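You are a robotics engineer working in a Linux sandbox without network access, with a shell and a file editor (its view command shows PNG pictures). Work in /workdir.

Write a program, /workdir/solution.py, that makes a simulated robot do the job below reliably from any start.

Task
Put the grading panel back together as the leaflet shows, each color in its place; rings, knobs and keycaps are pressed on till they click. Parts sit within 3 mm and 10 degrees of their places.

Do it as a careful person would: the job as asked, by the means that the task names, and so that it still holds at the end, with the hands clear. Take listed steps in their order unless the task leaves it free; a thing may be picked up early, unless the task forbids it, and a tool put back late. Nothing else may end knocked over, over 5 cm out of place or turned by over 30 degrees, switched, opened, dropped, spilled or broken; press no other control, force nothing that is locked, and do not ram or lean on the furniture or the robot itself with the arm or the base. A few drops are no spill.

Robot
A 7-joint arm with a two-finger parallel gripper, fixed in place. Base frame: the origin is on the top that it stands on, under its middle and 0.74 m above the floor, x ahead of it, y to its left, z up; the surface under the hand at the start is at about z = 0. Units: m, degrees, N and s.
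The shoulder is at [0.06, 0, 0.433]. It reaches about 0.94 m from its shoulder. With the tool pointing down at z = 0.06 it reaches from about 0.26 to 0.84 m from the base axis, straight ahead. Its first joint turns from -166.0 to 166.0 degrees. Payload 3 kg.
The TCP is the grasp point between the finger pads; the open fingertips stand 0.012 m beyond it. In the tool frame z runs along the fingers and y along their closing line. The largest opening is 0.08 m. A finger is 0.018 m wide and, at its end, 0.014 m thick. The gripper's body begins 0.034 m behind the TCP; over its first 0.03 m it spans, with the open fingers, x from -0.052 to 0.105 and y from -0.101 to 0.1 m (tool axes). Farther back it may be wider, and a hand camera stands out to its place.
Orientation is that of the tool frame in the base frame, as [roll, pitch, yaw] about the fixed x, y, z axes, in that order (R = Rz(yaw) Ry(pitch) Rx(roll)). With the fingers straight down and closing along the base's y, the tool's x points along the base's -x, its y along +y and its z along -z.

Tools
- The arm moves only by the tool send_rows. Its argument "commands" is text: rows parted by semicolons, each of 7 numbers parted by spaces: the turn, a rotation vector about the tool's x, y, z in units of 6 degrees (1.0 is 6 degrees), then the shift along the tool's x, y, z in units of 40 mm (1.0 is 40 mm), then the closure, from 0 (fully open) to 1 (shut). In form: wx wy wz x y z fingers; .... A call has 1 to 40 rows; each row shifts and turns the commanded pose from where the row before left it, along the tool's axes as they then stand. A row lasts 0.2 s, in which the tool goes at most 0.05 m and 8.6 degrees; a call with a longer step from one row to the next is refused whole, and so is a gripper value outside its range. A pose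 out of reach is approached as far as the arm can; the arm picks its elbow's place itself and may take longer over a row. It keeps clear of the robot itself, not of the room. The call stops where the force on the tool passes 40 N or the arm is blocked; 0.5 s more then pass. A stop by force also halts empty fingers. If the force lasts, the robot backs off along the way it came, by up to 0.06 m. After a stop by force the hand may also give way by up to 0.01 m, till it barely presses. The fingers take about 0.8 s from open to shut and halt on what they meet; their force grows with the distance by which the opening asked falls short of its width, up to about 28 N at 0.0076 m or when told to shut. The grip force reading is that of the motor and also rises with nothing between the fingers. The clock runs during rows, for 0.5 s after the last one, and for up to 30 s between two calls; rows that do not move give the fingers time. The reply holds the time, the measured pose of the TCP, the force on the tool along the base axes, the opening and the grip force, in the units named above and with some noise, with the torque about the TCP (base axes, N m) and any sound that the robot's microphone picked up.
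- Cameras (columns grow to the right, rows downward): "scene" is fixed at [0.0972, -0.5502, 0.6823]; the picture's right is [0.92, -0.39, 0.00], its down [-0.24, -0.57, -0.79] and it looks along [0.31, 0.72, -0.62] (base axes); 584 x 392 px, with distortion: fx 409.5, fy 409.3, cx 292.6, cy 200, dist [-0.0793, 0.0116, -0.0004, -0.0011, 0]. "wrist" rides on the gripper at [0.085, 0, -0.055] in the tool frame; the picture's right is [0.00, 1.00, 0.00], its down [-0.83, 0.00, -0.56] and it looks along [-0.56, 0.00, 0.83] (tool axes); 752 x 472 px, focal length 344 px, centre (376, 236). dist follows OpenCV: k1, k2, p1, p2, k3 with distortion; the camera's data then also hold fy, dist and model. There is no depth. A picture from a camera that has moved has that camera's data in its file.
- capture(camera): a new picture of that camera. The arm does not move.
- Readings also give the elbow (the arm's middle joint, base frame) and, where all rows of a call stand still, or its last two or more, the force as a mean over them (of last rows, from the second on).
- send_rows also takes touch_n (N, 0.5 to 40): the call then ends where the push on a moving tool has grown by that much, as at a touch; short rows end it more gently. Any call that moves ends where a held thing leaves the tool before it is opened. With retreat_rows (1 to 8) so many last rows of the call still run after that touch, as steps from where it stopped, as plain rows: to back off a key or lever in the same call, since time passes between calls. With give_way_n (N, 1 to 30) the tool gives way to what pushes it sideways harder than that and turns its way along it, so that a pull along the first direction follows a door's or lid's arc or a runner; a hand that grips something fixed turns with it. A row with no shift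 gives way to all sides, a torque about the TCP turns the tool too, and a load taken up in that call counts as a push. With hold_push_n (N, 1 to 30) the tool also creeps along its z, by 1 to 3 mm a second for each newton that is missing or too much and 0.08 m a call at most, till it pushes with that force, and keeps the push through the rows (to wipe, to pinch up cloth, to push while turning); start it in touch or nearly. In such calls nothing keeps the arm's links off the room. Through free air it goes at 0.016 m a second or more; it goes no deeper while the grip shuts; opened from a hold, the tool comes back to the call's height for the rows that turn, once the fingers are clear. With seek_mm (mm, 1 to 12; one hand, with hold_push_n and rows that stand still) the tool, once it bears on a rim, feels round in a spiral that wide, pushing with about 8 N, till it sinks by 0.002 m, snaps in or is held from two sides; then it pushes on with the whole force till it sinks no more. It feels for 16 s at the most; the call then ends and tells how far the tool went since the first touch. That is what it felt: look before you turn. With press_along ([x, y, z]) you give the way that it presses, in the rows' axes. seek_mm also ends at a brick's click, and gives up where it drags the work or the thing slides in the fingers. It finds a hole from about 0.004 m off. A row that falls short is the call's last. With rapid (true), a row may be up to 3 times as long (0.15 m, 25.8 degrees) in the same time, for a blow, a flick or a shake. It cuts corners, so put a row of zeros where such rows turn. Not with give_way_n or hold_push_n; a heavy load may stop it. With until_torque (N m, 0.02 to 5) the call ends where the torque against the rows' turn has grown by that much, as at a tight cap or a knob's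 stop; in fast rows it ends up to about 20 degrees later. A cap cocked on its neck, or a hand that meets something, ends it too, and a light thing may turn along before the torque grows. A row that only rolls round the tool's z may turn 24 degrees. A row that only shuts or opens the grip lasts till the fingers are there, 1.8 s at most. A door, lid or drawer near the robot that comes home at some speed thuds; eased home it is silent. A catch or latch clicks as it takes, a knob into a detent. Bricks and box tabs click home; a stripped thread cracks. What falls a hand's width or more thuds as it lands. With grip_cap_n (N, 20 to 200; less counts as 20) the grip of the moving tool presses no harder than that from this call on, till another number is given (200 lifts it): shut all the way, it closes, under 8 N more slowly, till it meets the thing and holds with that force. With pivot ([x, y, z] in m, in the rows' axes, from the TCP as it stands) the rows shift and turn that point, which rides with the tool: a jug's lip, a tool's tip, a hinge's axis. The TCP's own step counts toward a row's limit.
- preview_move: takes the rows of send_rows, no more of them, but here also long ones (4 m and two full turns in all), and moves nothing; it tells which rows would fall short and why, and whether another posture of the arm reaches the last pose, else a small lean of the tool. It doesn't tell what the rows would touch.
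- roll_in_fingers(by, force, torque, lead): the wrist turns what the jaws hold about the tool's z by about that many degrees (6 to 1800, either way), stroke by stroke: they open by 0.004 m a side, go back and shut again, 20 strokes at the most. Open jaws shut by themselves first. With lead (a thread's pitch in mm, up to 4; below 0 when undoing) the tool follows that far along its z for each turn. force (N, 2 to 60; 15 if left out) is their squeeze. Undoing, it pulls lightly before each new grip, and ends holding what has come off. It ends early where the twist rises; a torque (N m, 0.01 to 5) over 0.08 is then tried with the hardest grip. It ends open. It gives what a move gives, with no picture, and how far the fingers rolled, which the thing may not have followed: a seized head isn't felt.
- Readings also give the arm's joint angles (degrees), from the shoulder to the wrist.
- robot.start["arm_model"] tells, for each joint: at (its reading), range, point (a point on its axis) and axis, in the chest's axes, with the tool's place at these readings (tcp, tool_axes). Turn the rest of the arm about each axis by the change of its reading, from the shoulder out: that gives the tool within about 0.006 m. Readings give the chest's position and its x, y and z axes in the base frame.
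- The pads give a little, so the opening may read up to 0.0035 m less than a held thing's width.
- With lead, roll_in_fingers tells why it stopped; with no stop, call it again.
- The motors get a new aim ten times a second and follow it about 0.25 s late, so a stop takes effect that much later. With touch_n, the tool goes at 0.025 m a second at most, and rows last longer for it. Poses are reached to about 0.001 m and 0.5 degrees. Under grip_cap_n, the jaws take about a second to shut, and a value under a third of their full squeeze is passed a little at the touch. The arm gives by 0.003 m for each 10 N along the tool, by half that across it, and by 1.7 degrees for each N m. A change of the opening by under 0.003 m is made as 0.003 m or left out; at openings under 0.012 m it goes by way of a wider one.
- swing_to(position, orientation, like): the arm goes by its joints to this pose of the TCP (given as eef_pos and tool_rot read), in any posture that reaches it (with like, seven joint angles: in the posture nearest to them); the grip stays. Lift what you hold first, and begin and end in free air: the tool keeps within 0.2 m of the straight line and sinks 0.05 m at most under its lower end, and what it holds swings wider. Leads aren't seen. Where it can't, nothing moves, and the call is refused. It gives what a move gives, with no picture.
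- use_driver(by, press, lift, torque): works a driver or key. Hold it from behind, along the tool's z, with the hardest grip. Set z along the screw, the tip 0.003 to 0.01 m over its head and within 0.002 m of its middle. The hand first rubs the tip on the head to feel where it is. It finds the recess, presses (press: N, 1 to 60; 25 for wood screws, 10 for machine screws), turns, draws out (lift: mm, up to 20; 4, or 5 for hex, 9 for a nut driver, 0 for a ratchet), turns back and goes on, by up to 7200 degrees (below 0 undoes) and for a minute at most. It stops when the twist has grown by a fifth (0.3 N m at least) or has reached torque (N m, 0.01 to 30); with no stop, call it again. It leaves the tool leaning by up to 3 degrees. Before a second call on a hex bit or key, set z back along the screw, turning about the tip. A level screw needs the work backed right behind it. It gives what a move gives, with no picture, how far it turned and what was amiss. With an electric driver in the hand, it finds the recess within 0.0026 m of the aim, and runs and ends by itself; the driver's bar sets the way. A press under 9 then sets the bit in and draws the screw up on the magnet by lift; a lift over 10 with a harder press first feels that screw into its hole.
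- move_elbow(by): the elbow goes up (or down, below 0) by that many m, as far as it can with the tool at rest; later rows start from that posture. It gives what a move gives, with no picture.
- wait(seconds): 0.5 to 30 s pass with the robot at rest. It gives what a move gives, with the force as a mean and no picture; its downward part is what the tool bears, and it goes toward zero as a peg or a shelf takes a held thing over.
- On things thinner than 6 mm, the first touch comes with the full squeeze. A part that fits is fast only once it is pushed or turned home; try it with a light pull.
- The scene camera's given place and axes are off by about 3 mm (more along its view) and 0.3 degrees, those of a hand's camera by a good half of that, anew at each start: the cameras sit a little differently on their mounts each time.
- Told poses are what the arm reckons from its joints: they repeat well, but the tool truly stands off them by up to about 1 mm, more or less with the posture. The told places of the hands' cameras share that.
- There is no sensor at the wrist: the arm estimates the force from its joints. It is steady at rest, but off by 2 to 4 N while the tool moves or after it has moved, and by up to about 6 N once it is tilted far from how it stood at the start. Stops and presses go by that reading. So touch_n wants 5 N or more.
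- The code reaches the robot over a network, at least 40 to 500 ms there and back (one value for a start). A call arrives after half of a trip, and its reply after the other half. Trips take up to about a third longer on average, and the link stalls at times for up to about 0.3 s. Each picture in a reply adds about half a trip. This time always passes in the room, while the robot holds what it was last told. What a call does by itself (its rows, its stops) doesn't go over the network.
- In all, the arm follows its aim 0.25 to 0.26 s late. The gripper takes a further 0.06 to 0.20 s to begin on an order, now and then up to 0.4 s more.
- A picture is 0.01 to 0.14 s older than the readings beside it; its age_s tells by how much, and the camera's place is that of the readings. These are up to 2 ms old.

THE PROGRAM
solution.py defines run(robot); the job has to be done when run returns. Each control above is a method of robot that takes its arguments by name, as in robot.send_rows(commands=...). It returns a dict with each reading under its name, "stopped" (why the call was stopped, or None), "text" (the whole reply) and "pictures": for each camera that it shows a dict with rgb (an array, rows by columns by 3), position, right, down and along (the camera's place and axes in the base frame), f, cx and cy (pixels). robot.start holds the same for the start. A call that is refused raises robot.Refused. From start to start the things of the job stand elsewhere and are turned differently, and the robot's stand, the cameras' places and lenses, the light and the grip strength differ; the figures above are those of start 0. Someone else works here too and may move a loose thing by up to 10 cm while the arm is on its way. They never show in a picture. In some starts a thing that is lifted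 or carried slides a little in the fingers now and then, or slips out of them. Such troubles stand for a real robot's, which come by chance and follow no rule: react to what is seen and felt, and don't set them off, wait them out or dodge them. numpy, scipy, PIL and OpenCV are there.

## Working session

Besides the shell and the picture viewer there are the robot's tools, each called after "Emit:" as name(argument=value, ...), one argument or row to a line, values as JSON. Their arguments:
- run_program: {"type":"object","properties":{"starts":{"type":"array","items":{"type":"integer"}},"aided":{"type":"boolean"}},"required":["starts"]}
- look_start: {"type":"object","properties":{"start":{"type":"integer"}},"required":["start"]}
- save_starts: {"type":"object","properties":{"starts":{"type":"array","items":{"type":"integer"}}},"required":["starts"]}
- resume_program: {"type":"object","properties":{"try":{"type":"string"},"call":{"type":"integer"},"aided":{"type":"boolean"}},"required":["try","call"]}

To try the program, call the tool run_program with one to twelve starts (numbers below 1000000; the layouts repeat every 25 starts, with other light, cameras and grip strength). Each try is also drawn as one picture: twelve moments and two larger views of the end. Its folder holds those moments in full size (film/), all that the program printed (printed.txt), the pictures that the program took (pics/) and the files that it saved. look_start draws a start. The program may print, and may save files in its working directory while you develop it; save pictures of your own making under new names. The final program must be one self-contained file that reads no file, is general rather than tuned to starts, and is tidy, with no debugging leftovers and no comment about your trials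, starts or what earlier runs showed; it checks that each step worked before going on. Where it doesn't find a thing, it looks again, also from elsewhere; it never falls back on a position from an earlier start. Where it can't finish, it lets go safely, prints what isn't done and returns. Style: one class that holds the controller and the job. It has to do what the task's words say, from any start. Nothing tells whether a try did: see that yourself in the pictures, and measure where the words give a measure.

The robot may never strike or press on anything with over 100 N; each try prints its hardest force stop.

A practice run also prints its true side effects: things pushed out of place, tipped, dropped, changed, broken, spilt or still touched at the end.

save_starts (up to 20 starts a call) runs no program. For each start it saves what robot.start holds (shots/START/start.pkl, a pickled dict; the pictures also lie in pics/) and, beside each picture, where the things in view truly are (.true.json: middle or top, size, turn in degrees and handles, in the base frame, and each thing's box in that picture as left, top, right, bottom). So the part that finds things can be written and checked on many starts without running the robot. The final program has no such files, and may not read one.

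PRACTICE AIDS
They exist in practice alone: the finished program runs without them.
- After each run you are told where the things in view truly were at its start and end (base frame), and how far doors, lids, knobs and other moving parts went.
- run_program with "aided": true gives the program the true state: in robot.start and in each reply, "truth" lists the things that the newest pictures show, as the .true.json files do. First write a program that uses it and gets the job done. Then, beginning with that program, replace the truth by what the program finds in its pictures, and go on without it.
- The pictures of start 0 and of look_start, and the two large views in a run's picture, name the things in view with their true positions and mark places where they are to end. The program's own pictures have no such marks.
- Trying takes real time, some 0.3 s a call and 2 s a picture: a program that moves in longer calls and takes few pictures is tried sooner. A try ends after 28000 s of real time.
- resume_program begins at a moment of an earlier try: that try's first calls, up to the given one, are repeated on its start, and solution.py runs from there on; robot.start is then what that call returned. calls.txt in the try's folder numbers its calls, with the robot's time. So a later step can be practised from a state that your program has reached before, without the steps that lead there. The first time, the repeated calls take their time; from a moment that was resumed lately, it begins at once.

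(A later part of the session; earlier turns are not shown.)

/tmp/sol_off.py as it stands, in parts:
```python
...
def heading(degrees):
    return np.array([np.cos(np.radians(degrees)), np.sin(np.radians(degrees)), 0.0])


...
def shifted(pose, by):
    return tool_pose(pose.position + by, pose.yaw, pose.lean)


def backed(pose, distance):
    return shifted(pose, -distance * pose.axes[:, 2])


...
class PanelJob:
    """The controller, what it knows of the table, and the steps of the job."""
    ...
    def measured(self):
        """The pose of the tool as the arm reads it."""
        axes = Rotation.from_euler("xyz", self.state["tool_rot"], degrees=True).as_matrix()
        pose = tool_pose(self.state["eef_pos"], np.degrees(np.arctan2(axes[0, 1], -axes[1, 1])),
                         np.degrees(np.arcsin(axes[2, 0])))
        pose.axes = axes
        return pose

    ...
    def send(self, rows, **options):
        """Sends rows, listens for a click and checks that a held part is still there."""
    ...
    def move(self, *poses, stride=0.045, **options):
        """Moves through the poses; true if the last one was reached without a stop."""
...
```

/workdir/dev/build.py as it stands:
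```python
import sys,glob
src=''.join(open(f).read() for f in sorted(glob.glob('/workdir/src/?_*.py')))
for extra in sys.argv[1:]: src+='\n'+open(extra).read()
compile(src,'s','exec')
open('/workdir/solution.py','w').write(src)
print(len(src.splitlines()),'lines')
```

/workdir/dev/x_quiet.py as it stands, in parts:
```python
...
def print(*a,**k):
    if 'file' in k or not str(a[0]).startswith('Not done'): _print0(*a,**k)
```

```bash
cd /workdir; cat src/a_head.py src/b_init.py
```

```text
"""Reassembles the grading panel in the order of its leaflet.

The hand camera finds the panel by its print and calibrates itself on it. Each part is
then found by its outline and colour, gripped (with a leaning hand where the arm's own
stand or its reach demand that), set on its seat and pressed till it clicks. A part that
has moved or slipped is looked for again.
Lengths are in m, angles in degrees, forces in N.
"""
from contextlib import suppress
from itertools import islice
from types import SimpleNamespace as Record

import cv2
import numpy as np
from scipy.optimize import least_squares, linear_sum_assignment
from scipy.spatial.transform import Rotation

UP = np.array([0.0, 0.0, 1.0])
NONE = np.zeros(3)

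# The parts. profile: (half width, height over the foot) from the foot up; faces: the same
# for the edges of a pale top; tips: how far over the foot the fingertips grip; seated:
# height of the foot on the panel; entry: how far over that the part meets its post;
# presses: the pushes to try in turn, as (force, mm to feel round for the post).
KINDS = {
    "ball": Record(width=0.034, height=0.034, tips=0.0125, seated=0.012, entry=0.018, profile=None),
    "ring": Record(width=0.058, height=0.014, tips=0.005, seated=0.0265, entry=0.005,
                   profile=[(0.029, 0.0), (0.029, 0.0125), (0.0275, 0.014)],
                   faces=[(0.0292, 0.0124), (0.0159, 0.011)], presses=[(22, 0), (28, 4), (28, 0)]),
    "knob": Record(width=0.018, height=0.019, tips=0.005, seated=0.029, entry=0.009,
                   profile=[(0.009, 0.0), (0.009, 0.0182), (0.0082, 0.019)],
                   faces=[(0.0089, 0.0187)], presses=[(20, 4), (27, 0)]),
    "keycap": Record(width=0.019, height=0.015, tips=0.003, seated=0.0295, entry=0.005,
                     profile=[(0.0094, 0.0), (0.0094, 0.010), (0.0079, 0.015)], presses=[(20, 4), (27, 0)]),
}
HUES = {"knob": {"red": 0, "green": 112, "blue": 226},
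        "keycap": {"orange": 23, "yellow": 50, "teal": 172, "purple": 278}}
# How light the balls look against the tray, and the rough colours for drawing the panel.
LIGHTNESS = {"black": 0.35, "grey": 0.85, "white": 1.3}
PAINT = {"black": (45, 45, 48), "grey": (115, 115, 120), "white": (205, 200, 195),
         "silver": (170, 170, 170), "red": (165, 45, 40), "green": (60, 125, 50),
         "blue": (45, 65, 150), "yellow": (185, 155, 45), "teal": (45, 135, 125),
         "orange": (185, 90, 40), "purple": (105, 55, 135), "panel": (65, 65, 68)}

# The panel in its own frame: u along the rows, v from the trackballs toward the knobs.
PANEL_HALF = np.array([0.145, 0.090])
PANEL_TOP = 0.026
TRAY_FLOOR = 0.004
TRAY_RIM = 0.010
KNOBS = ["red", "green", "blue", "white", "white", "white"]
KEYS = ["yellow", "yellow", "teal", "teal", "orange", "orange", "purple", "purple"]
WELL_UV = [(0.092 * (i - 1), -0.047) for i in range(3)]
KNOB_UV = [(0.0459 * (i - 2.5), 0.06705) for i in range(6)]
KEY_UV = [(0.03296 * (i - 3.5), 0.0201) for i in range(8)]
# The leaflet's steps, each a list of (kind, colour, place).
LEAFLET = [
    [("ball", colour, uv) for colour, uv in zip(["black", "grey", "white"], WELL_UV)],
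    [("ring", "silver", uv) for uv in WELL_UV],
    [("knob", KNOBS[i], KNOB_UV[i]) for i in range(0, 3)],
    [("knob", KNOBS[i], KNOB_UV[i]) for i in range(3, 6)],
    [("keycap", KEYS[i], KEY_UV[i]) for i in range(0, 4)],
    [("keycap", KEYS[i], KEY_UV[i]) for i in range(4, 8)],
]
# The marks printed on the panel, as (form, colour, place).
MARKS = ([("circle", colour, uv) for colour, uv in zip(KNOBS, KNOB_UV)]
         + [("bar", colour, (u, 0.00715)) for colour, (u, _) in zip(KEYS, KEY_UV)]
         + [(form, "white", (0.0919 * i - 0.1101, -0.0822))
            for i, form in enumerate(["loop", "loop", "dot"])])
# What stands on a bare seat, as (half width, top).
POSTS = {"ball": (0.021, 0.030), "knob": (0.0035, 0.038), "keycap": (0.0045, 0.034)}

# The robot: its shoulder, the radius of its trunk, the plate that it stands on, and boxes
# round the hand in the tool frame, each as its lowest and highest corner.
SHOULDER = np.array([0.06, 0.0, 0.433])
TRUNK = 0.10
PLATE = ((-0.2, -0.132, 0.07), (0.149, 0.218, 0.10))
HAND = [((-0.019, -0.094, -0.050), (0.019, 0.094, -0.034)),
        ((-0.020, -0.101, -0.100), (0.020, 0.101, -0.050)),
        ((-0.052, -0.022, -0.100), (-0.020, 0.022, -0.047)),
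        ((0.077, -0.012, -0.096), (0.093, 0.012, -0.054)),
        ((0.068, -0.018, -0.089), (0.102, 0.018, -0.061))]
WRIST = ((-0.05, -0.05, -0.27), (0.05, 0.05, -0.10))
# One finger, with y counted outward from its pad.
FINGER = [((-0.009, 0.0, -0.006), (0.009, 0.014, 0.012)),
          ((-0.010, 0.006, -0.020), (0.010, 0.021, -0.006)),
          ((-0.0105, 0.010, -0.036), (0.0105, 0.027, -0.020))]
FULL_OPENING = 0.08
CAMERA_PITCH = 34.3
SWELL = 0.3
CARRY_HEIGHT = 0.09
SURVEY_HEIGHT = 0.33
LEANS = (0, 12, -12, 20, -20, 28, 36, 44, 48, 52, 56)
# The room between a pad and a part: before taking it, after letting it go, and between close neighbours.
PICK_GAP = 0.007
RELEASE_GAP = 0.003
TIGHT_GAP = 0.0016
# How much higher than planned a grip may be and still bear the pressing.
GRIP_SLACK = 0.0025
# How far the hand backs off a part to look at it.
HOVER = 0.06
# Beyond this distance from the robot, tall things like the leaflet may stand behind the parts.
OPEN_GROUND = 0.40
# The time on the robot's clock after which nothing more is tried.
PATIENCE = 3000


def turn(axis, degrees):
    return Rotation.from_rotvec(np.radians(degrees) * np.asarray(axis, float)).as_matrix()


def unit(vectors):
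    return vectors / (np.linalg.norm(vectors, axis=-1, keepdims=True) + 1e-12)


def wrap(angle, period=360.0):
    return (angle + period / 2) % period - period / 2


def heading(degrees):
    return np.array([np.cos(np.radians(degrees)), np.sin(np.radians(degrees)), 0.0])


def polar(point):
    """Distance and bearing of a point from the shoulder axis."""
    x, y = np.asarray(point)[:2] - SHOULDER[:2]
    return np.hypot(x, y), np.degrees(np.arctan2(y, x))


def tool_pose(position, yaw, lean=0.0):
    """A pose with the camera's side facing yaw and the fingers leaning toward that side.

    twist is the yaw against the arm's bearing. Both are counted as the last joint winds,
    so that no turn from one yaw to another leads through that joint's stop.
    """
    axes = turn(UP, yaw) @ np.diag([1.0, -1.0, -1.0]) @ turn((0, 1, 0), lean)
    bearing = polar(position - 0.2 * axes[:, 2])[1]
    twist = (yaw - bearing - 45) % 360 + 45
    return Record(position=np.array(position, float), yaw=bearing + twist, lean=lean, axes=axes, twist=twist)


def shifted(pose, by):
    return tool_pose(pose.position + by, pose.yaw, pose.lean)


def backed(pose, distance):
    return shifted(pose, -distance * pose.axes[:, 2])


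def between(start, goal, share):
    return tool_pose(*(getattr(start, key) * (1 - share) + getattr(goal, key) * share
                       for key in ("position", "yaw", "lean")))


def in_open(pose, height=None):
    """The pose moved to a distance from the robot at which the hand can turn freely."""
    distance, bearing = polar(pose.position)
    height = pose.position[2] if height is None else height
    wanted = np.clip(distance, 0.30 if height < 0.13 else 0.34, 0.70)
    return shifted(pose, (wanted - distance) * heading(bearing) + (height - pose.position[2]) * UP)


def high_pose(distance, bearing, twist=180, lean=0.0):
    return tool_pose(np.r_[SHOULDER[:2], SURVEY_HEIGHT] + distance * heading(bearing), bearing + twist, lean)


def lookout(target):
    """A high pose from which the camera sees a point on the table."""
    distance, bearing = polar(target)
    stand = np.clip(distance - 0.12, 0.35, 0.52)
    lean = CAMERA_PITCH - np.degrees(np.arctan2(distance - stand + 0.10, SURVEY_HEIGHT + 0.08))
    return high_pose(stand, bearing, lean=np.clip(lean, 0, 40))


def wrist_line(pose):
    """The line from the shoulder to the wrist: its least length, and its angle to the fingers."""
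    x, y, z = pose.axes.T @ (backed(pose, 0.21).position - SHOULDER)
    across = np.hypot(x, y) - 0.088
    return np.hypot(across, z), np.degrees(np.arctan2(across, z))


def cramp(pose):
    """How near a grip is to folding the elbow or bending the wrist to its stop; 4 is too near."""
    return max(0.0, (0.235 - wrist_line(backed(pose, HOVER))[0]) / 0.008, (43 - wrist_line(pose)[1]) / 1.5)


def as_text(rows):
    return "; ".join(" ".join(f"{value:.5f}" for value in row) for row in rows)


def camera_axes(picture):
    return Rotation.from_matrix(np.stack([picture[key] for key in ("right", "down", "along")], 1)).as_matrix()


def box_points(box, spacing=1.0):
    """Points on the surface of a box."""
    ticks = [np.linspace(a, b, 2 + int((b - a) / spacing)) for a, b in zip(*box)]
    points = np.stack(np.meshgrid(*ticks), -1).reshape(-1, 3)
    return points[(np.isclose(points, box[0]) | np.isclose(points, box[1])).any(1)]


def off_plate(points):
    """How near the nearest of the points comes to the robot's plate."""
    return np.maximum(PLATE[0] - points, points - PLATE[1]).max(1).min()


def overhang(pose):
    """How far the hovering hand and wrist reach out over the ground behind a grip, the low parts counting most."""
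    points = np.vstack([box_points(box) for box in (*HAND, WRIST)]) @ pose.axes.T + backed(pose, HOVER).position
    outmost = np.max(np.hypot(*(points - SHOULDER).T[:2]) - 0.5 * points[:, 2])
    return max(0.0, outmost - max(polar(pose.position)[0] + 0.05, OPEN_GROUND))


def finger_points(opening, side, spacing=1.0):
    points = np.vstack([box_points(box, spacing) for box in FINGER])
    return (points + (0, opening / 2, 0)) * (1, side, 1)


def rim(half, z, square=False, count=32):
    """A level circle or square round the z axis."""
    angles = np.arange(count) * 2 * np.pi / count
    xy = np.stack([np.cos(angles), np.sin(angles)], 1)
    if square:
        xy /= np.abs(xy).max(1, keepdims=True)
    return np.c_[half * xy, np.full(count, z)]


def project(view, points):
    """Pixel indices of points in the base frame."""
    local = (points - view.origin) @ view.axes
    return view.centre + view.focal * local[..., :2] / np.maximum(local[..., 2:], 1e-3)


def on_level(view, pixels, z):
    """Where the rays through these pixels meet the height z."""
    flat = (np.asarray(pixels, float) - view.centre) / view.focal
    rays = np.concatenate([flat, np.ones_like(flat[..., :1])], -1) @ view.axes.T
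    return view.origin + rays * (z - view.origin[2]) / np.minimum(rays[..., 2:], -1e-3)


def sample(image, pixels):
    """Values of an image at a 2-D array of pixels; zero outside of it."""
    return cv2.remap(image, np.clip(pixels, -1e4, 1e4).astype(np.float32), None, cv2.INTER_LINEAR)


def vertex(before, middle, after):
    """Offset of the peak of a parabola through three samples."""
    return np.clip(0.5 * (before - after) / np.minimum(before - 2 * middle + after, -1e-9), -1, 1)


def opponents(rgb):
    """Brightness and two colour axes."""
    return np.float32(rgb) @ np.float32([[1 / 3, 1 / 3, 1 / 3], [0.9, -0.9, 0], [0.45, 0.45, -0.9]]).T


def tones(rgb):
    return opponents(np.log(np.float32(rgb) + 25))


class PanelJob:
    """The controller, what it knows of the table, and the steps of the job."""

    def __init__(self, robot):
        self.robot = robot
        self.state = robot.start
        self.aim = self.measured()
        self.closure = 0.0
        self.clicked = False
        camera = robot.start["pictures"]["wrist"]
        self.mount_axes = self.aim.axes.T @ camera_axes(camera)
        self.mount_place = self.aim.axes.T @ (camera["position"] - self.aim.position)
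        self.mount_error = np.zeros(6)
        self.panel = None
        self.steps = [[Record(kind=kind, colour=colour, uv=uv, done=False) for kind, colour, uv in step]
                      for step in LEAFLET]
        self.seats = [seat for step in self.steps for seat in step]
        self.parts = []
        self.free_spots = []
        self.stray_grips = []
        self.held = None
        self.last_place = self.aim.position
        self.scans = 0

    # ---------------------------------------------------------------- the arm

    def measured(self):
        """The pose of the tool as the arm reads it."""
        axes = Rotation.from_euler("xyz", self.state["tool_rot"], degrees=True).as_matrix()
        pose = tool_pose(self.state["eef_pos"], np.degrees(np.arctan2(axes[0, 1], -axes[1, 1])),
                         np.degrees(np.arcsin(axes[2, 0])))
        pose.axes = axes
        return pose

    def rows(self, poses, stride, swing):
        """Rows from the commanded pose through these poses, in steps of at most stride and swing."""
        rows, last = [], self.aim
        for start, goal in zip([self.aim] + poses, poses):
            count = int(np.ceil(max(np.linalg.norm(goal.position - start.position) / stride,
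                                    np.hypot(goal.yaw - start.yaw, goal.lean - start.lean) / swing) - 1e-6))
            for index in range(count):
                pose = between(start, goal, (index + 1) / count)
                spin = Rotation.from_matrix(last.axes.T @ pose.axes).as_rotvec(degrees=True)
                shift = last.axes.T @ (pose.position - last.position)
                rows.append([*spin / 6, *shift / 0.04, self.closure])
                last = pose
        return rows

    def still(self, count=1):
        return [[0, 0, 0, 0, 0, 0, self.closure]] * count

    def send(self, rows, **options):
        """Sends rows, listens for a click and checks that a held part is still there."""
        for first in range(0, len(rows), 40):
            self.state = self.robot.send_rows(commands=as_text(rows[first:first + 40]), **options)
            self.clicked |= any(sound in str(self.state.get("heard")) for sound in ("snap", "click"))
            if self.held and self.state["opening"] < 0.6 * KINDS[self.held.kind].width:
                self.aim = self.measured()
                self.held, self.last_place = None, self.aim.position
                raise RuntimeError("the part slipped out of the fingers")
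            if self.state["stopped"]:
                break

    def move(self, *poses, stride=0.045, **options):
        """Moves through the poses; true if the last one was reached without a stop."""
        self.send(self.rows(list(poses), stride, 7.5) + self.still(), **options)
        now, goal = self.measured(), poses[-1]
        miss = np.linalg.norm(now.position - goal.position)
        askew = np.degrees(Rotation.from_matrix(now.axes.T @ goal.axes).magnitude())
        self.aim = now if self.state["stopped"] or miss > 0.0015 or askew > 0.7 else goal
        return not self.state["stopped"] and miss < 0.01 and askew < 4

    def go(self, *poses, **options):
        """Moves through free air."""
        if not self.move(*poses, **options):
            raise RuntimeError(self.state["stopped"] or "a pose was out of reach")

    def settle(self, pose):
        """Takes out what the tool stands off a pose that it has gone to."""
        now = self.measured()
        if np.linalg.norm((now.position - pose.position)[:2]) > 0.0005:
            self.aim = now
            self.go(pose)

    def set_opening(self, opening):
        self.closure = float(np.clip(1 - opening / FULL_OPENING, 0, 1))
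        self.send(self.still())

    def in_reach(self, poses):
        """Whether the arm can go through these poses from where it is."""
        try:
            reply = self.robot.preview_move(commands=as_text(self.rows(poses, 0.3, 45) + self.still()))
        except self.robot.Refused:
            return False
        return "fall short" not in reply["text"]

    def route(self, goal):
        """A way to a pose that keeps above the parts and off the robot's stand."""
        height = max(self.aim.position[2], goal.position[2], CARRY_HEIGHT)
        start, end = (in_open(pose, height) for pose in (self.aim, goal))
        across = [in_open(between(start, end, share), height) for share in (0.25, 0.5, 0.75)]
        return [in_open(self.aim), start, *across, end, in_open(goal), goal]

    def travel(self, goal):
        self.go(*self.route(goal))

    def swing(self, goal):
        """Rises and goes to a high pose by the joints, which brings the elbow back to the top.

        It goes in short arcs, as the arm would find its own way for a long one, blind to the room.
        """
        distance, here = polar(self.aim.position)
        if self.aim.position[2] < SURVEY_HEIGHT - 0.03:
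            self.move(in_open(self.aim), high_pose(np.clip(distance, 0.42, 0.52), here, self.aim.twist))
        there = polar(goal.position)[1]
        bearings = np.linspace(here, there, 2 + int(abs(there - here) / 55))[1:-1]
        for pose in [high_pose(0.42, bearing) for bearing in bearings] + [goal]:
            try:
                self.state = self.robot.swing_to(
                    position=pose.position.tolist(),
                    orientation=Rotation.from_matrix(pose.axes).as_euler("xyz", degrees=True).tolist(),
                    like=[float(pose.yaw - pose.twist), 0.0, 0.0, 140.0, 0.0, 60.0, float(180 - pose.twist)])
                self.aim = self.measured()
            except self.robot.Refused:
                self.move(*self.route(pose))
```

```bash
cd /workdir; ls runs | tail -8; cat dev/x_log.py; for d in runs/037_*; do echo == $d; grep -n "BEFORE" $d/log.txt | head -1; done
```

```text
035_start816
035_start818
035_start820
035_start822
036_start820
037_start570
037_start577
037_start595
import json as _json, time as _time, pickle as _pickle, traceback as _tb
_log=open('log.txt','w')
def _L(*a): print(*a,file=_log); _log.flush()
import builtins as _b
def print(*a,**k):
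    if 'file' in k: _b.print(*a,**k)
    else:
        _b.print('PRINT',*a,file=_log); _log.flush()
        if str(a[0]).startswith(('Not done','Stopped','calls')): _b.print(*a)
def _r(x,n=1): return [round(float(v),n) for v in np.ravel(x)]
_KNOWN=('stopped','text','t','eef_pos','tool_rot','wrist_force','wrist_torque','opening','grip_force','joint angles','elbow',"joints allow a turn about the tool's z of",'chest position','chest axes','truth','pictures','mean force','stops so far')
class _Proxy:
    def __init__(s,r): s.r=r; s.start=r.start; s.Refused=r.Refused; s.n=0; s.truth=None; s.pics=0; s.known={}
    def __getattr__(s,name):
        def call(**k):
            s.n+=1
            try: r=getattr(s.r,name)(**k)
            except s.Refused as e: _L(s.n,name,'REFUSED',e); raise
            o={a:(b if not isinstance(b,list) else _r(b,2)) for a,b in k.items() if a!='commands'}
            if name=='capture':
                s.truth=r.get('truth'); _L(s.n,'capture')
                T=s.truth or []
                if isinstance(T,dict): T=T.get('things',[])
                for t in T:
                    old=s.known.setdefault(t['name'],[])
                    if all(np.linalg.norm(np.array(t['centre'])-o)>.004 for o in old):
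                        old.append(np.array(t['centre']))
                        if s.n>35 and (t['centre'][2]<.026 or t.get('tilt',0)>8): _L('   TRUTH new',t['name'],t['centre'],t.get('yaw'),t.get('tilt'))
            elif name=='preview_move': _L(s.n,'preview',len(k['commands'].split(';')),'ok' if 'fall short' not in r['text'] else r['text'][:260].replace('\n',' '))
            else: _L(s.n,name,len(k.get('commands','').split(';')),o,'t',r['t'],_r(np.array(r['eef_pos'])*1e3),r['tool_rot'],'F',r['wrist_force'],'op',r['opening'],r['grip_force'],'J',[int(j) for j in r['joint angles']],(r['stopped'] or '')[:110],{a:b for a,b in r.items() if a not in _KNOWN and not a.startswith('stopped')} or '')
            return r
        return call
def _wrap(name,before=None,after=None):
    f=getattr(PanelJob,name)
    def g(self,*a,**k):
        if before: before(self,*a,**k)
        r=f(self,*a,**k)
        if after: after(self,r,*a,**k)
        return r
    setattr(PanelJob,name,g)
def _P(p): return 'pose %s yaw %.0f twist %.0f lean %.0f'%(_r(p.position*1e3),p.yaw,p.twist,p.lean)
def _near(J,c):
    T=J.robot.truth or []
    if isinstance(T,dict): T=T.get('things',[])
    T=[t for t in T if np.linalg.norm(np.array(t['centre'])-c)<.025]
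    return [(t['name'],t['centre'],t.get('yaw'),t.get('tilt')) for t in T]
_wrap('fill',lambda J,s:_L('=== FILL',s.kind,s.colour,s.uv,_r(J.seated_part(s).centre*1e3)))
_wrap('pick_up',lambda J,p,g:_L('-- pick',p.kind,p.colour,_r(p.centre*1e3),_P(g),'rough %.0f cost %.1f'%(J.roughness(p,g.yaw)*1e3,g.cost)),lambda J,r,p,g:_L('   held',_r(J.held.centre*1e3,2),'hover',_r(p.centre*1e3),'q %.2f'%getattr(p,'quality',-1),'close',_r(J.held.grip.target.centre*1e3),'q %.2f'%getattr(J.held.grip.target,'quality',-1),'regrip',J.held.regrip,'L',_r([s.lightness for s in p.sightings],2)))
_wrap('put_on',lambda J,s,g,*a:_L('-- put',_P(g)),lambda J,r,s,g,*a:_L('   done',s.done))
_wrap('set_down',lambda J:_L('-- set_down'))
_wrap('recover',lambda J:_L('!! recover',_tb.format_exc().strip().splitlines()[-1]))
_wrap('refind_panel',lambda J:_L('!! refind panel'))
_wrap('holds_fast',lambda J:_L('!! pull test'))
_wrap('track_panel',None,lambda J,r,*a,**k:_L('   panel',r,None if J.panel is None else _r(J.panel*[1e3,1e3,1e3,1],2)))
_wrap('note',None,lambda J,r,v:_L('   note',len(J.parts),'sure',sum(p.sure for p in J.parts),'missing',[(s.colour,s.kind) for s in J.missing([s for s in J.seats if not s.done])][:5]))
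_wrap('calibrate',None,lambda J,r:_L('   mount',_r(J.mount_error,2)))
_states=[]
def _lean(p): return dict(vars(p),failed_grips=[],ground=None,sightings=[Record(**dict(vars(s),ground=None)) for s in p.sightings])
def _after_look(J,v):
    J.robot.pics+=1
    _states.append(dict(call=J.robot.n,state={a:b for a,b in J.state.items() if a not in('pictures','text','truth')},panel=J.panel,err=J.mount_error,held=J.held and dict(vars(J.held),sightings=[],grip=None),done=[s.done for s in J.seats],parts=[_lean(p) for p in J.parts],truth=J.robot.truth))
_wrap('look',None,_after_look)
def _inhand(J,v):
    if J.held:
        c=J.carried(v); T=[t for t in _near(J,c.centre) if J.held.kind in t[0]]
        if T: _L('   inhand',T[0][0],_r(np.array(T[0][1])*1e3-c.centre*1e3,0),'tilt',T[0][3])
_wrap('look',None,_inhand)
def _end(J,r):
    if J.panel is not None: J.swing(lookout(J.panel)); J.look()
_wrap('finish',None,_end)
_run=run
def run(robot):
    t=_time.time(); p=_Proxy(robot)
    try: _run(p)
    except Exception: _L(_tb.format_exc()); raise
    finally:
        _pickle.dump(_states,open('states.pkl','wb')); print('calls',p.n,'pics',p.pics,'real %.0f s'%(_time.time()-t))
== runs/037_start570
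66:!! BEFORE room -4.1 [217.5, 317.7, 0.9, 195.2]
== runs/037_start577
71:!! BEFORE room -12.7 [171.1, 313.7, 0.3, 198.1]
== runs/037_start595
110:!! BEFORE room -15.6 [221.4, 307.1, 0.9, 195.8]
```

```bash
cd /workdir; for s in 595 577; do d=$(ls -d runs/037_*$s); n=$(grep -n "BEFORE" $d/log.txt | head -1 | cut -d: -f1); m=$(grep -n "AFTER" $d/log.txt | head -1 | cut -d: -f1); sed -n "${n},${m}p" $d/log.txt | cut -c1-230 | head -50; echo; done
```

```text
!! BEFORE room -15.6 [221.4, 307.1, 0.9, 195.8]
76 preview 9 ok
77 send_rows 12 {} t 134.9 [280.6, 210.3, 87.1] [-179.8, -0.1, -73.8] F [1.1, 0.8, 0.0] op 0.025 0.0 J [43, 24, 1, 166, 5, -10, -66]  
78 send_rows 3 {'touch_n': 10} t 138.2 [281.0, 210.6, 27.2] [-179.8, -0.1, -73.8] F [0.2, -0.6, 1.0] op 0.025 0.0 J [42, 39, 1, 159, 4, -19, -65]  
79 send_rows 13 {'touch_n': 30} t 141.5 [275.2, 225.9, 27.2] [-180.0, -0.2, -74.1] F [0.7, -1.6, 0.1] op 0.025 0.3 J [45, 39, 2, 158, 5, -17, -64] stopped in row 13: the force on the tool passed its limit at 40 N (the readings are
80 send_rows 2 {} t 142.5 [279.3, 210.8, 26.4] [180.0, -0.3, -74.2] F [0.8, 2.1, -3.0] op 0.025 0.0 J [43, 39, 1, 159, 4, -19, -65]  
81 send_rows 3 {} t 143.8 [279.4, 211.1, 86.7] [179.9, -0.2, -74.2] F [1.4, -0.2, -2.3] op 0.025 0.2 J [43, 24, 1, 166, 4, -10, -65]  
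!! refind panel
82 send_rows 7 {} t 145.8 [363.7, 291.2, 329.6] [179.9, -0.3, -74.2] F [1.3, -1.0, -2.5] op 0.025 0.1 J [48, -12, -4, 149, -1, 43, -60]  
83 swing_to 1 {'position': [0.22, 0.31, 0.33], 'orientation': [-180.0, -21.0, -117.72], 'like': [62.28, 0.0, 0.0, 140.0, 0.0, 60.0, 0.0]} t 148.1 [222.6, 309.9, 330.0] [-179.7, -20.8, -117.8] F [3.3, -0.1, -3.2] op 0.025 0.1 J [61
84 preview 6 ok
85 send_rows 9 {} t 150.7 [217.6, 300.8, 190.2] [179.8, -12.2, -117.6] F [1.7, -0.3, -0.2] op 0.025 0.1 J [59, 1, 2, 158, 0, 31, 0]  
86 capture
   panel True [219.49, 311.75, 0.75, 196.17]
87 preview 9 ok
88 send_rows 12 {} t 154.9 [277.4, 216.1, 87.2] [179.7, -0.1, -73.8] F [0.7, 1.2, 0.5] op 0.025 0.1 J [43, 24, 3, 165, 8, -9, -67]  
89 send_rows 3 {'touch_n': 10} t 158.1 [276.9, 216.5, 27.0] [179.7, 0.0, -73.9] F [1.9, -0.9, 0.6] op 0.025 0.1 J [40, 39, 7, 158, 14, -18, -74]  
90 send_rows 12 {'touch_n': 30} t 161.2 [272.8, 231.5, 27.2] [179.4, -0.3, -73.7] F [5.0, -15.5, 2.8] op 0.0252 0.1 J [43, 39, 7, 157, 15, -16, -72]  
91 send_rows 2 {} t 162.2 [277.6, 221.7, 25.9] [-179.4, 0.4, -74.0] F [0.2, 1.7, -0.9] op 0.025 0.1 J [40, 40, 7, 158, 14, -19, -73]  
92 send_rows 3 {} t 163.5 [278.3, 215.9, 87.0] [179.9, -0.2, -73.6] F [1.0, 1.0, -1.6] op 0.025 0.1 J [42, 24, 5, 165, 15, -9, -73]  
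!! refind panel
93 send_rows 7 {} t 165.5 [358.6, 295.6, 329.9] [179.9, -0.3, -73.5] F [0.4, -0.6, -2.5] op 0.025 0.0 J [61, -13, -16, 149, -6, 43, -57]  
94 swing_to 1 {'position': [0.22, 0.31, 0.33], 'orientation': [-180.0, -20.57, -117.09], 'like': [62.91, 0.0, 0.0, 140.0, 0.0, 60.0, 0.0]} t 167.7 [219.3, 311.4, 330.2] [179.9, -20.6, -117.0] F [2.8, 1.1, -3.1] op 0.025 0.1 J [63,
95 preview 6 ok
96 send_rows 9 {} t 170.3 [215.2, 302.7, 189.5] [-179.9, -12.1, -117.0] F [0.6, 0.0, -1.1] op 0.025 0.0 J [61, 2, 1, 158, 0, 31, 0]  
97 capture
   panel True [217.71, 317.63, 0.78, 196.57]
98 preview 9 ok
99 send_rows 12 {} t 174.5 [277.0, 222.3, 86.4] [-179.9, 0.1, -73.3] F [1.5, -0.2, 1.1] op 0.025 0.0 J [44, 24, 3, 165, 7, -10, -67]  
100 send_rows 3 {'touch_n': 10} t 177.8 [277.9, 222.6, 26.1] [-179.9, 0.2, -73.3] F [-1.0, 1.2, 0.9] op 0.025 0.0 J [43, 39, 3, 158, 6, -18, -66]  
101 send_rows 12 {'touch_n': 30} t 180.8 [272.9, 237.8, 27.2] [179.8, -0.2, -73.4] F [4.5, -16.2, 2.9] op 0.025 0.2 J [46, 39, 3, 157, 8, -16, -65]  
102 send_rows 2 {} t 181.8 [276.2, 227.4, 26.0] [180.0, 0.1, -73.5] F [1.0, 2.0, -1.4] op 0.025 0.1 J [44, 39, 3, 158, 6, -18, -65]  
103 send_rows 3 {} t 183.1 [276.4, 222.2, 86.7] [-179.8, 0.2, -73.5] F [0.6, 1.9, -1.9] op 0.025 0.1 J [44, 24, 2, 165, 6, -10, -65]  
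!! refind panel
104 send_rows 7 {} t 185.2 [352.4, 299.9, 330.9] [-179.7, 0.1, -73.5] F [1.2, 0.1, -2.8] op 0.025 0.2 J [56, -13, -11, 150, -4, 43, -57]  
105 swing_to 1 {'position': [0.22, 0.31, 0.33], 'orientation': [-180.0, -19.98, -116.41], 'like': [63.59, 0.0, 0.0, 140.0, 0.0, 60.0, 0.0]} t 187.3 [215.5, 313.8, 330.1] [-179.9, -19.9, -116.5] F [3.1, 0.7, -1.7] op 0.025 0.1 J [6
106 preview 6 ok
107 send_rows 9 {} t 189.9 [211.0, 304.0, 189.8] [179.8, -12.3, -116.3] F [2.4, -0.5, -1.7] op 0.025 0.1 J [60, 1, 3, 158, 0, 31, 0]  
108 capture
   panel True [216.05, 323.03, 0.83, 196.95]
!! AFTER room -1.5 [-5.3, 15.9, -0.0, 1.2]

!! BEFORE room -12.7 [171.1, 313.7, 0.3, 198.1]
43 preview 9 ok
44 send_rows 12 {} t 79.1 [262.4, 228.8, 86.2] [-179.7, -0.1, -71.7] F [0.0, 1.7, 1.9] op 0.0251 0.0 J [49, 24, 0, 166, 0, -11, -60]  
45 send_rows 3 {'touch_n': 10} t 82.3 [262.6, 229.4, 26.2] [-179.7, -0.1, -71.7] F [-0.1, 1.4, 1.5] op 0.0251 0.0 J [49, 39, 0, 159, 0, -19, -59]  
46 send_rows 12 {'touch_n': 30} t 85.4 [257.9, 243.7, 27.2] [180.0, -0.4, -71.6] F [-0.2, -0.6, -0.4] op 0.0251 0.0 J [51, 39, 0, 158, 1, -17, -58] stopped in row 12: the force on the tool passed its limit at 40 N (the readings ar
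47 send_rows 2 {} t 86.5 [261.9, 229.4, 26.5] [179.9, 0.2, -72.2] F [0.1, 2.2, 0.6] op 0.0251 0.0 J [48, 39, 0, 159, 0, -19, -59]  
48 send_rows 3 {} t 87.7 [261.5, 229.0, 86.4] [180.0, 0.2, -72.2] F [-0.1, 0.8, 0.1] op 0.0251 0.0 J [48, 24, 0, 166, 0, -10, -58]  
!! refind panel
49 send_rows 7 {} t 89.7 [337.6, 314.8, 330.3] [179.9, 0.1, -72.2] F [-0.4, 1.5, 0.8] op 0.0251 0.1 J [48, -13, 0, 149, 0, 43, -59]  
50 swing_to 1 {'position': [0.18, 0.33, 0.33], 'orientation': [-180.0, -22.89, -109.51], 'like': [70.49, 0.0, 0.0, 140.0, 0.0, 60.0, 0.0]} t 91.9 [176.7, 329.4, 329.9] [179.8, -22.8, -109.4] F [0.5, 2.1, -1.1] op 0.0251 0.1 J [67,
51 preview 6 ok
52 send_rows 9 {} t 94.5 [174.1, 320.4, 190.4] [-179.6, -12.2, -109.6] F [0.5, 2.7, 1.5] op 0.0251 0.0 J [65, 1, 4, 158, -1, 31, 0]  
53 capture
   TRUTH new grading panel [0.171, 0.319, 0.019] -161.0 0
   panel True [169.47, 317.15, 0.46, 198.8]
54 preview 9 ok
55 send_rows 12 {} t 98.5 [261.6, 234.0, 87.1] [180.0, -0.3, -71.0] F [-0.3, 2.1, 2.4] op 0.0251 0.0 J [48, 24, 3, 165, 9, -9, -66]  
56 send_rows 3 {'touch_n': 10} t 101.8 [261.6, 234.2, 27.0] [179.9, -0.3, -71.1] F [0.8, 0.2, 2.1] op 0.0251 0.1 J [47, 39, 3, 158, 7, -18, -66]  
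57 send_rows 12 {'touch_n': 30} t 104.8 [257.0, 249.5, 27.7] [179.8, -0.5, -71.0] F [7.2, -12.5, 3.0] op 0.0248 0.0 J [50, 39, 3, 157, 9, -16, -64]  
58 send_rows 2 {} t 105.8 [259.4, 239.3, 25.7] [-179.7, 0.1, -71.5] F [-1.0, 2.8, 0.5] op 0.0251 0.0 J [47, 40, 3, 158, 7, -18, -65]  
59 send_rows 3 {} t 107.0 [261.0, 232.9, 86.3] [179.8, 0.1, -71.0] F [-0.1, 1.2, 0.2] op 0.0251 0.1 J [47, 24, 3, 165, 7, -10, -65]  
!! refind panel
60 send_rows 7 {} t 109.0 [333.3, 317.1, 330.9] [180.0, 0.2, -71.0] F [0.1, 1.1, 0.8] op 0.0251 0.1 J [54, -13, -5, 150, -1, 43, -58]  
61 swing_to 1 {'position': [0.17, 0.33, 0.33], 'orientation': [-180.0, -22.52, -109.04], 'like': [70.96, 0.0, 0.0, 140.0, 0.0, 60.0, 0.0]} t 111.2 [174.1, 330.4, 330.3] [-180.0, -22.6, -109.2] F [0.6, 2.8, -0.1] op 0.0251 0.1 J [6
62 preview 6 ok
63 send_rows 9 {} t 113.7 [170.5, 321.8, 189.6] [-180.0, -11.8, -108.6] F [0.2, 1.9, 0.8] op 0.0251 0.1 J [67, 1, 3, 159, 0, 30, 0]  
64 capture
   TRUTH new grading panel [0.169, 0.324, 0.019] -160.0 0
   panel True [168.03, 321.9, 0.25, 199.75]
65 preview 9 ok
66 send_rows 12 {} t 117.8 [261.1, 241.5, 85.9] [-179.8, 0.1, -70.0] F [0.8, 0.4, 2.1] op 0.0251 0.0 J [48, 25, 3, 164, 8, -9, -66]  
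67 send_rows 3 {'touch_n': 10} t 121.0 [261.5, 241.3, 25.8] [-179.8, 0.2, -70.0] F [0.0, 1.0, 2.6] op 0.0251 0.0 J [47, 39, 3, 158, 6, -18, -65]  
68 send_rows 12 {'touch_n': 30} t 124.0 [257.5, 255.0, 26.6] [-180.0, -0.2, -70.0] F [0.4, 1.6, 0.3] op 0.0251 0.0 J [50, 39, 3, 157, 8, -16, -64] stopped in row 12: the force on the tool changed by as much as was asked; the comma
69 send_rows 2 {} t 125.0 [260.9, 240.3, 26.4] [-180.0, -0.2, -70.0] F [-0.9, 1.2, 0.5] op 0.0251 0.0 J [48, 39, 3, 158, 6, -17, -65]  
70 send_rows 3 {} t 126.2 [260.5, 239.8, 86.1] [-180.0, -0.1, -70.1] F [1.0, 0.9, -0.3] op 0.0251 0.0 J [49, 24, 2, 164, 7, -9, -65]  
!! refind panel
71 send_rows 7 {} t 128.2 [329.3, 321.0, 330.1] [-180.0, -0.2, -70.1] F [0.0, 0.7, -0.5] op 0.0251 0.0 J [57, -13, -7, 149, -2, 43, -58]  
72 swing_to 1 {'position': [0.17, 0.33, 0.33], 'orientation': [-180.0, -21.98, -108.55], 'like': [71.45, 0.0, 0.0, 140.0, 0.0, 60.0, 0.0]} t 130.4 [171.0, 331.3, 330.0] [179.9, -22.0, -108.5] F [0.3, 2.7, -0.5] op 0.0251 0.0 J [68
73 preview 6 ok
74 send_rows 9 {} t 132.9 [168.6, 322.8, 189.9] [-180.0, -12.0, -108.6] F [0.0, 1.3, 1.0] op 0.0251 0.0 J [67, 1, 4, 158, 0, 31, 0]  
75 capture
   TRUTH new grading panel [0.167, 0.329, 0.019] -159.0 0
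   panel True [165.96, 326.99, 0.27, 200.78]
!! AFTER room -3.4 [-5.2, 13.3, -0.1, 2.7]
```

```bash
cd /workdir; for s in 570 595 577; do d=$(ls -d runs/037_*$s); echo == $s; grep -E "touch_n': 30|ROOM|BEFORE|AFTER|panel True" $d/log.txt | cut -c1-420 | sed -e 's/send_rows//' | uniq | head -30; done; cat runs/037_start595/calls.txt | sed -n 79p | cut -c1-600
```

```text
== 570
   panel True [218.17, 319.6, 0.63, 195.09]
   panel True [216.14, 321.2, 2.27, 194.92]
   panel True [216.94, 320.54, 2.24, 195.01]
   panel True [217.53, 321.35, 2.35, 195.04]
   panel True [216.28, 322.64, 2.24, 195.05]
!! ROOM -0.1 goal -7.0
34  9 {'touch_n': 30} t 60.3 [191.1, 413.9, 27.5] [-179.9, 0.4, -74.7] F [-3.9, 11.2, 0.4] op 0.0252 0.5 J [69, 40, 0, 139, -17, 0, -18]  
   panel True [217.54, 317.72, 0.91, 195.23]
!! ROOM -4.1 goal -7.0
!! BEFORE room -4.1 [217.5, 317.7, 0.9, 195.2]
45  12 {'touch_n': 30} t 78.4 [270.3, 235.8, 27.4] [179.6, -0.6, -74.6] F [5.0, -15.7, 6.6] op 0.0248 0.1 J [47, 39, 2, 157, 7, -16, -63]  
   panel True [216.2, 322.61, 0.88, 195.54]
56  12 {'touch_n': 30} t 97.0 [269.9, 239.2, 27.6] [-179.9, -0.4, -74.4] F [2.3, -1.0, 0.3] op 0.0252 0.0 J [47, 39, 3, 157, 9, -16, -64] stopped in row 12: the force on the tool changed by as much as was asked; the commanded pose now lies on the r 
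   panel True [214.82, 327.51, 0.93, 195.82]
67  12 {'touch_n': 30} t 115.8 [269.1, 247.0, 26.6] [179.6, 0.0, -74.1] F [6.5, -14.3, 2.8] op 0.0248 0.1 J [47, 39, 3, 156, 7, -15, -62]  
   panel True [213.17, 332.76, 0.85, 196.11]
!! AFTER room 9.5 [-4.4, 15.0, -0.1, 0.9]
   panel True [211.8, 332.49, 0.69, 196.05]
== 595
   panel True [217.07, 319.87, 2.42, 195.26]
   panel True [217.08, 321.85, 2.75, 195.14]
   panel True [216.29, 320.23, 2.5, 195.21]
   panel True [217.71, 319.6, 2.32, 195.21]
   panel True [218.28, 320.65, 2.19, 195.2]
!! ROOM -1.1 goal -19.0
35  15 {'touch_n': 30} t 64.9 [193.6, 405.8, 29.8] [-179.9, 0.6, -74.7] F [-4.5, 14.4, 1.3] op 0.0252 0.1 J [68, 40, 0, 141, -18, -1, -18]  
   panel True [220.53, 309.9, 0.82, 195.49]
!! ROOM -12.3 goal -19.0
46  9 {'touch_n': 30} t 85.1 [193.7, 402.9, 28.5] [-179.8, 0.4, -74.4] F [-3.1, 12.5, -0.9] op 0.025 0.3 J [69, 40, 0, 141, -11, -2, -24]  
   panel True [221.17, 307.14, 0.73, 195.76]
!! ROOM -15.5 goal -19.0
57  8 {'touch_n': 30} t 103.6 [194.4, 403.4, 28.3] [-179.7, 0.1, -74.4] F [-3.2, 11.8, -0.5] op 0.0252 0.2 J [70, 40, 0, 141, -10, -2, -25]  
   panel True [221.08, 306.88, 0.69, 195.76]
!! ROOM -15.8 goal -19.0
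68  8 {'touch_n': 30} t 122.1 [194.7, 403.4, 26.8] [-179.6, 0.4, -74.3] F [-2.9, 12.5, -4.4] op 0.025 0.1 J [70, 40, -1, 141, -13, -2, -23]  
   panel True [221.38, 307.14, 0.86, 195.79]
!! BEFORE room -15.6 [221.4, 307.1, 0.9, 195.8]
79  13 {'touch_n': 30} t 141.5 [275.2, 225.9, 27.2] [-180.0, -0.2, -74.1] F [0.7, -1.6, 0.1] op 0.025 0.3 J [45, 39, 2, 158, 5, -17, -64] stopped in row 13: the force on the tool passed its limit at 40 N (the readings are from after the stop); the  
   panel True [219.49, 311.75, 0.75, 196.17]
90  12 {'touch_n': 30} t 161.2 [272.8, 231.5, 27.2] [179.4, -0.3, -73.7] F [5.0, -15.5, 2.8] op 0.0252 0.1 J [43, 39, 7, 157, 15, -16, -72]  
   panel True [217.71, 317.63, 0.78, 196.57]
101  12 {'touch_n': 30} t 180.8 [272.9, 237.8, 27.2] [179.8, -0.2, -73.4] F [4.5, -16.2, 2.9] op 0.025 0.2 J [46, 39, 3, 157, 8, -16, -65]  
   panel True [216.05, 323.03, 0.83, 196.95]
!! AFTER room -1.5 [-5.3, 15.9, -0.0, 1.2]
   panel True [215.0, 323.43, 0.5, 196.86]
== 577
   panel True [223.82, 358.44, 2.22, 199.86]
   panel True [225.57, 359.45, 1.46, 199.8]
   panel True [224.34, 358.48, 1.37, 199.78]
   panel True [225.05, 357.07, 1.45, 199.75]
   panel True [226.66, 357.4, 1.7, 199.82]
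!! ROOM 29.2 goal -13.4
35  21 {'touch_n': 30} t 65.1 [201.4, 428.9, 28.7] [180.0, 0.6, -70.7] F [-2.8, 15.5, 3.4] op 0.0248 0.0 J [66, 41, 1, 136, -20, 1, -21]  
   panel True [171.12, 313.65, 0.35, 198.07]
!! ROOM -12.7 goal -13.4
!! BEFORE room -12.7 [171.1, 313.7, 0.3, 198.1]
46  12 {'touch_n': 30} t 85.4 [257.9, 243.7, 27.2] [180.0, -0.4, -71.6] F [-0.2, -0.6, -0.4] op 0.0251 0.0 J [51, 39, 0, 158, 1, -17, -58] stopped in row 12: the force on the tool passed its limit at 40 N (the readings are from after the stop); the  
   panel True [169.47, 317.15, 0.46, 198.8]
57  12 {'touch_n': 30} t 104.8 [257.0, 249.5, 27.7] [179.8, -0.5, -71.0] F [7.2, -12.5, 3.0] op 0.0248 0.0 J [50, 39, 3, 157, 9, -16, -64]  
   panel True [168.03, 321.9, 0.25, 199.75]
68  12 {'touch_n': 30} t 124.0 [257.5, 255.0, 26.6] [-180.0, -0.2, -70.0] F [0.4, 1.6, 0.3] op 0.0251 0.0 J [50, 39, 3, 157, 8, -16, -64] stopped in row 12: the force on the tool changed by as much as was asked; the commanded pose now lies on the r 
   panel True [165.96, 326.99, 0.27, 200.78]
!! AFTER room -3.4 [-5.2, 13.3, -0.1, 2.7]
79 141.5 s send_rows
```

```bash
cd /workdir; cat src/d_search.py; cat dev/x_res.py; ls runs/037_start595 runs/037_start595/pics | head -40
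```

```text
    # ---------------------------------------------------------------- looking round

    def scan(self, around):
        """Yields pictures from high up that cover the table, beginning near a point.

        Each scan takes them from other places than the one before.
        """
        offset = wrap(11.0 * self.scans, 25)
        self.scans += 1
        targets = [(SHOULDER + distance * heading(bearing + offset))[:2]
                   for distance, step in ((0.22, 30), (0.52, 25), (0.72, 25)) for bearing in range(-75, 76, step)]
        last = around[:2]
        while targets:
            ways = np.linalg.norm(targets - around[:2], axis=1) + 0.4 * np.linalg.norm(targets - last, axis=1)
            last = targets.pop(ways.argmin())
            self.swing(lookout(last))
            if not self.held and self.closure < 1:
                self.set_opening(0.0)
            yield self.look()

    def search_table(self, around):
        if not any(self.search_panel(view) for _ in range(2) for view in self.scan(around)):
            raise RuntimeError("the panel was not found")

    def panel_views(self, twists):
        """Yields pictures from over the panel, from several sides, in which its pose was found."""
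        self.swing(lookout(self.panel))
        for twist in twists:
            yaw = polar(self.panel)[1] + twist
            pose = in_open(tool_pose(np.r_[self.panel[:2], 0.19] + 0.02 * heading(yaw), yaw, 12))
            if self.in_reach(self.route(pose)):
                self.travel(pose)
                view = self.look()
                if self.track_panel(view, 6) or self.search_panel(view):
                    yield view

    def refind_panel(self):
        if not any(self.panel_views((180, 260, 100, 340))):
            self.search_table(self.panel)

    def calibrate(self):
        """Finds how the camera sits on the hand, from pictures of the panel from four sides."""
        sightings = [(view, *self.match_marks(view, self.panel, 0.002))
                     for view in self.panel_views((100, 180, 260, 340))]
        if len(sightings) < 2:
            raise RuntimeError("the panel was not seen well enough")
        self.fit_mount(sightings)
        for view, _, _ in sightings:
            self.note(view)

    def note(self, view):
        """Brings the list of loose parts up to date with a picture."""
        found, unseen, fits = [], self.parts, self.detect(view)
        ground = self.ground_lines(view, fits)
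        for fit in fits:
            fit.ground, fit.origin, fit.range = ground, view.origin, np.linalg.norm(fit.centre - view.origin)
            part = next((part for part in unseen if self.same(part, fit)), None) or self.new_part()
            unseen = [other for other in unseen if other is not part]
            if fit.range < 1.3 * part.range:
                vars(part).update(vars(fit))
            part.sightings = [fit] + [sighting for sighting in part.sightings[:5]
                                      if np.linalg.norm(sighting.origin - view.origin) > 0.04]
            part.sure = part.sure or self.confirmed(part)
            found.append(part)
        self.parts = found + [part for part in unseen if not self.in_sight(view, part)]
        self.name_balls()

    def name_balls(self):
        """Deals the colours of the empty wells out to the known balls by their lightness."""
        balls = [part for part in self.parts if part.kind == "ball" and part.sure]
        colours = [seat.colour for seat in self.steps[0] if not seat.done]
        seen = [np.median([sighting.lightness for sighting in ball.sightings]) for ball in balls]
        misfits = np.log(np.divide.outer(seen, [LIGHTNESS[colour] for colour in colours])) ** 2
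        dealt = dict(zip(*linear_sum_assignment(misfits)))
        for index, ball in enumerate(balls):
            ball.colour = colours[dealt[index]] if index in dealt else "spare"

    @staticmethod
    def new_part(**known):
        return Record(**{"range": np.inf, "sure": False, "stray": False, "sightings": [], "failed_grips": [], **known})

    @staticmethod
    def same(part, other):
        return (part.kind == other.kind and (part.kind == "ball" or part.colour == other.colour)
                and np.linalg.norm((part.centre - other.centre)[:2]) < 0.01)

    @staticmethod
    def confirmed(part):
        """Whether good sightings from well apart put a part on the table, unlike a print on the leaflet."""
        normal, moment = 1e-6 * np.eye(3), np.zeros(3)
        for sighting in part.sightings:
            if sighting.trust > 0.4:
                ray = unit(sighting.centre - sighting.origin)
                weight = (np.eye(3) - np.outer(ray, ray)) / (0.0004 + 0.0015 * sighting.range) ** 2
                normal += weight
                moment += weight @ (sighting.centre - part.centre)
        rise, doubt = np.linalg.solve(normal, moment)[2], np.sqrt(np.linalg.inv(normal)[2, 2])
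        return doubt < 0.005 and -0.012 < rise < 0.008

    def sure_parts(self, seat):
        """The confirmed loose parts that belong on a seat."""
        return [part for part in self.parts if part.sure and self.belongs(part, seat)]

    @staticmethod
    def belongs(part, seat):
        return (part.kind, part.colour) == (seat.kind, seat.colour)

    def missing(self, seats):
        """Those of the seats for which too few parts are known."""
        return [seat for seat in seats
                if len(self.sure_parts(seat)) < sum(self.belongs(other, seat) for other in seats)]

    def survey(self, seats, around):
        """Looks over the table till a part for each of these seats is known."""
        views = self.scan(around)
        while self.missing(seats) and (view := next(views, None)):
            self.note(view)

    def find_stray(self):
        """Looks for a ring that has gone missing; returns it if it lies tipped or up on something."""
        seats = [seat for seat in self.steps[1] if not seat.done]
        known = self.sure_parts(seats[0]) + [self.seated_part(seat) for seat in self.steps[1] if seat.done]
        recent = []
        for view in self.scan(self.last_place) if self.missing(seats) else ():
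            self.note(view)
            recent = [view] + recent[:7]
            ring = self.detect_ring(recent, known)
            if ring and ring.axes[2, 2] > np.cos(np.radians(6)) and ring.centre[2] < 0.015:
                break
            if ring:
                self.parts = [part for part in self.parts if not self.overlap(part, ring, -0.02)]
                return self.new_part(**vars(ring), stray=True, failed_grips=self.stray_grips)
        return None

_init0=PanelJob.__init__
def _init1(self,robot):
    _init0(self,robot)
    for s in self.seats: s.done = s.kind in('ball','ring') or s.colour in('red','green','blue')
    self.closure=1-self.state['opening']/FULL_OPENING
    self.panel=np.array([.218,.319,0,-165.])
PanelJob.__init__=_init1
PanelJob.search_table=lambda *a:None
PanelJob.ready=lambda J,seat: seat is J.steps[3][2] and not seat.done
_sv=PanelJob.survey
PanelJob.survey=lambda J,seats,a:_sv(J,[J.steps[3][2]],np.array([.3,.1,0]))
PATIENCE=330
runs/037_start595:
calls.txt
film
film.png
log.txt
pics
printed.txt
solution.py
states.pkl

runs/037_start595/pics:
000_scene.json
000_scene.png
000_wrist.json
000_wrist.png
005_wrist.json
005_wrist.png
010_wrist.json
010_wrist.png
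013_wrist.json
013_wrist.png
017_wrist.json
017_wrist.png
020_wrist.json
020_wrist.png
024_wrist.json
024_wrist.png
027_wrist.json
027_wrist.png
029_wrist.json
029_wrist.png
032_wrist.json
032_wrist.png
035_wrist.json
035_wrist.png
038_wrist.json
038_wrist.png
052_wrist.json
052_wrist.png
066_wrist.json
```

```bash
cd /workdir; cat > dev/x_exp.py <<'E'

def run(robot):
    J=PanelJob(robot); J.closure=1-.025/.08
    p=J.aim; way=heading(p.yaw+180)
    for k in range(1,21):
        rows=J.rows([shifted(p,.0015*k*way)],.002,7.5)
        J.send(rows); J.aim=shifted(p,.0015*k*way)
        s=J.state; m=J.measured()
        print(k,'cmd %.1f got %.1f z %.1f'%(1.5*k,(m.position-p.position)@way*1e3,m.position[2]*1e3),s['tool_rot'],s['wrist_force'],s['wrist_torque'],(s['stopped'] or '')[:60])
        if s['stopped']: break
    J.aim=J.measured(); J.move(p); J.move(backed(p,.06))
E
python3 dev/build.py dev/x_exp.py
```

```text
1447 lines
```

Emit:
resume_program(
  try="037_start595",
  call=78,
  aided=true,
)

```text
start 595: the program crashed; ended at 138 s after 0 calls; force stops 0; side effects: none; picture: runs/038_start595/film.png
truly, at the start (base frame, m): grading panel middle [0.218, 0.321, 0.019], turned -165.0 degrees; black trackball middle [0.308, 0.536, 0.022], turned 90.0 degrees; grey trackball middle [0.393, 0.535, 0.022], turned 90.0 degrees; white trackball middle [0.223, 0.536, 0.022], turned 90.0 degrees; trackball ring middle [0.019, 0.614, 0.007], turned -51.0 degrees; trackball ring middle [0.309, 0.636, 0.011], turned 90.0 degrees; trackball ring middle [0.394, 0.635, 0.011], turned 90.0 degrees; red knob middle [0.288, 0.123, 0.014], turned 90.0 degrees; green knob middle [0.289, -0.017, 0.014], turned 90.0 degrees; blue knob middle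 [0.338, 0.054, 0.014], turned 90.0 degrees; white knob middle [0.238, 0.053, 0.014], turned 90.0 degrees; white knob middle [0.388, 0.124, 0.014], turned 90.0 degrees; yellow keycap middle [0.338, 0.124, 0.012], turned -90.0 degrees; teal keycap middle [0.238, 0.123, 0.012], turned -81.0 degrees; teal keycap middle [0.388, 0.054, 0.012], turned -99.0 degrees; orange keycap middle [0.239, -0.017, 0.012], turned -90.0 degrees
truly, at the end (base frame, m): grading panel middle [0.222, 0.307, 0.019], turned -165.0 degrees; black trackball middle [0.308, 0.536, 0.022], turned 90.0 degrees; grey trackball middle [0.393, 0.535, 0.022], turned 90.0 degrees; white trackball middle [0.223, 0.536, 0.022], turned 90.0 degrees; trackball ring middle [0.019, 0.614, 0.007], turned -51.0 degrees; trackball ring middle [0.309, 0.636, 0.011], turned 90.0 degrees; trackball ring middle [0.394, 0.635, 0.011], turned 90.0 degrees; red knob middle [0.288, 0.123, 0.014], turned 90.0 degrees; white knob middle [0.238, 0.053, 0.014], turned 90.0 degrees; teal keycap middle [0.238, 0.123, 0.012], turned -81.0 degrees; orange keycap middle [0.239, -0.017, 0.012], turned -90.0 degrees; purple keycap middle [0.188, 0.123, 0.012], turned -99.0 degrees; keycap tray middle [0.288, 0.053, 0.006], turned -90.0 degrees; panel leaflet middle [0.595, 0.177, 0.133], turned -87.0 degrees; black power lead middle [0.261, -0.12, 0.006]; black power lead middle [0.261, -0.164, 0.006]
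Traceback (most recent call last):
  File "solution.py", line 1439, in run
    J=PanelJob(robot); J.closure=1-.025/.08
  File "solution.py", line 268, in __init__
    camera = robot.start["pictures"]["wrist"]
             ~~~~~~~~~~~~~~~~~~~~~~~^^^^^^^^^
KeyError: 'wrist'
```

```bash
cd /workdir; sed -i 's/    J=PanelJob(robot); J.closure/    robot.start["pictures"]=robot.capture(camera="wrist")["pictures"]\n    J=PanelJob(robot); J.closure/' dev/x_exp.py; python3 dev/build.py dev/x_exp.py
```

```text
1448 lines
```

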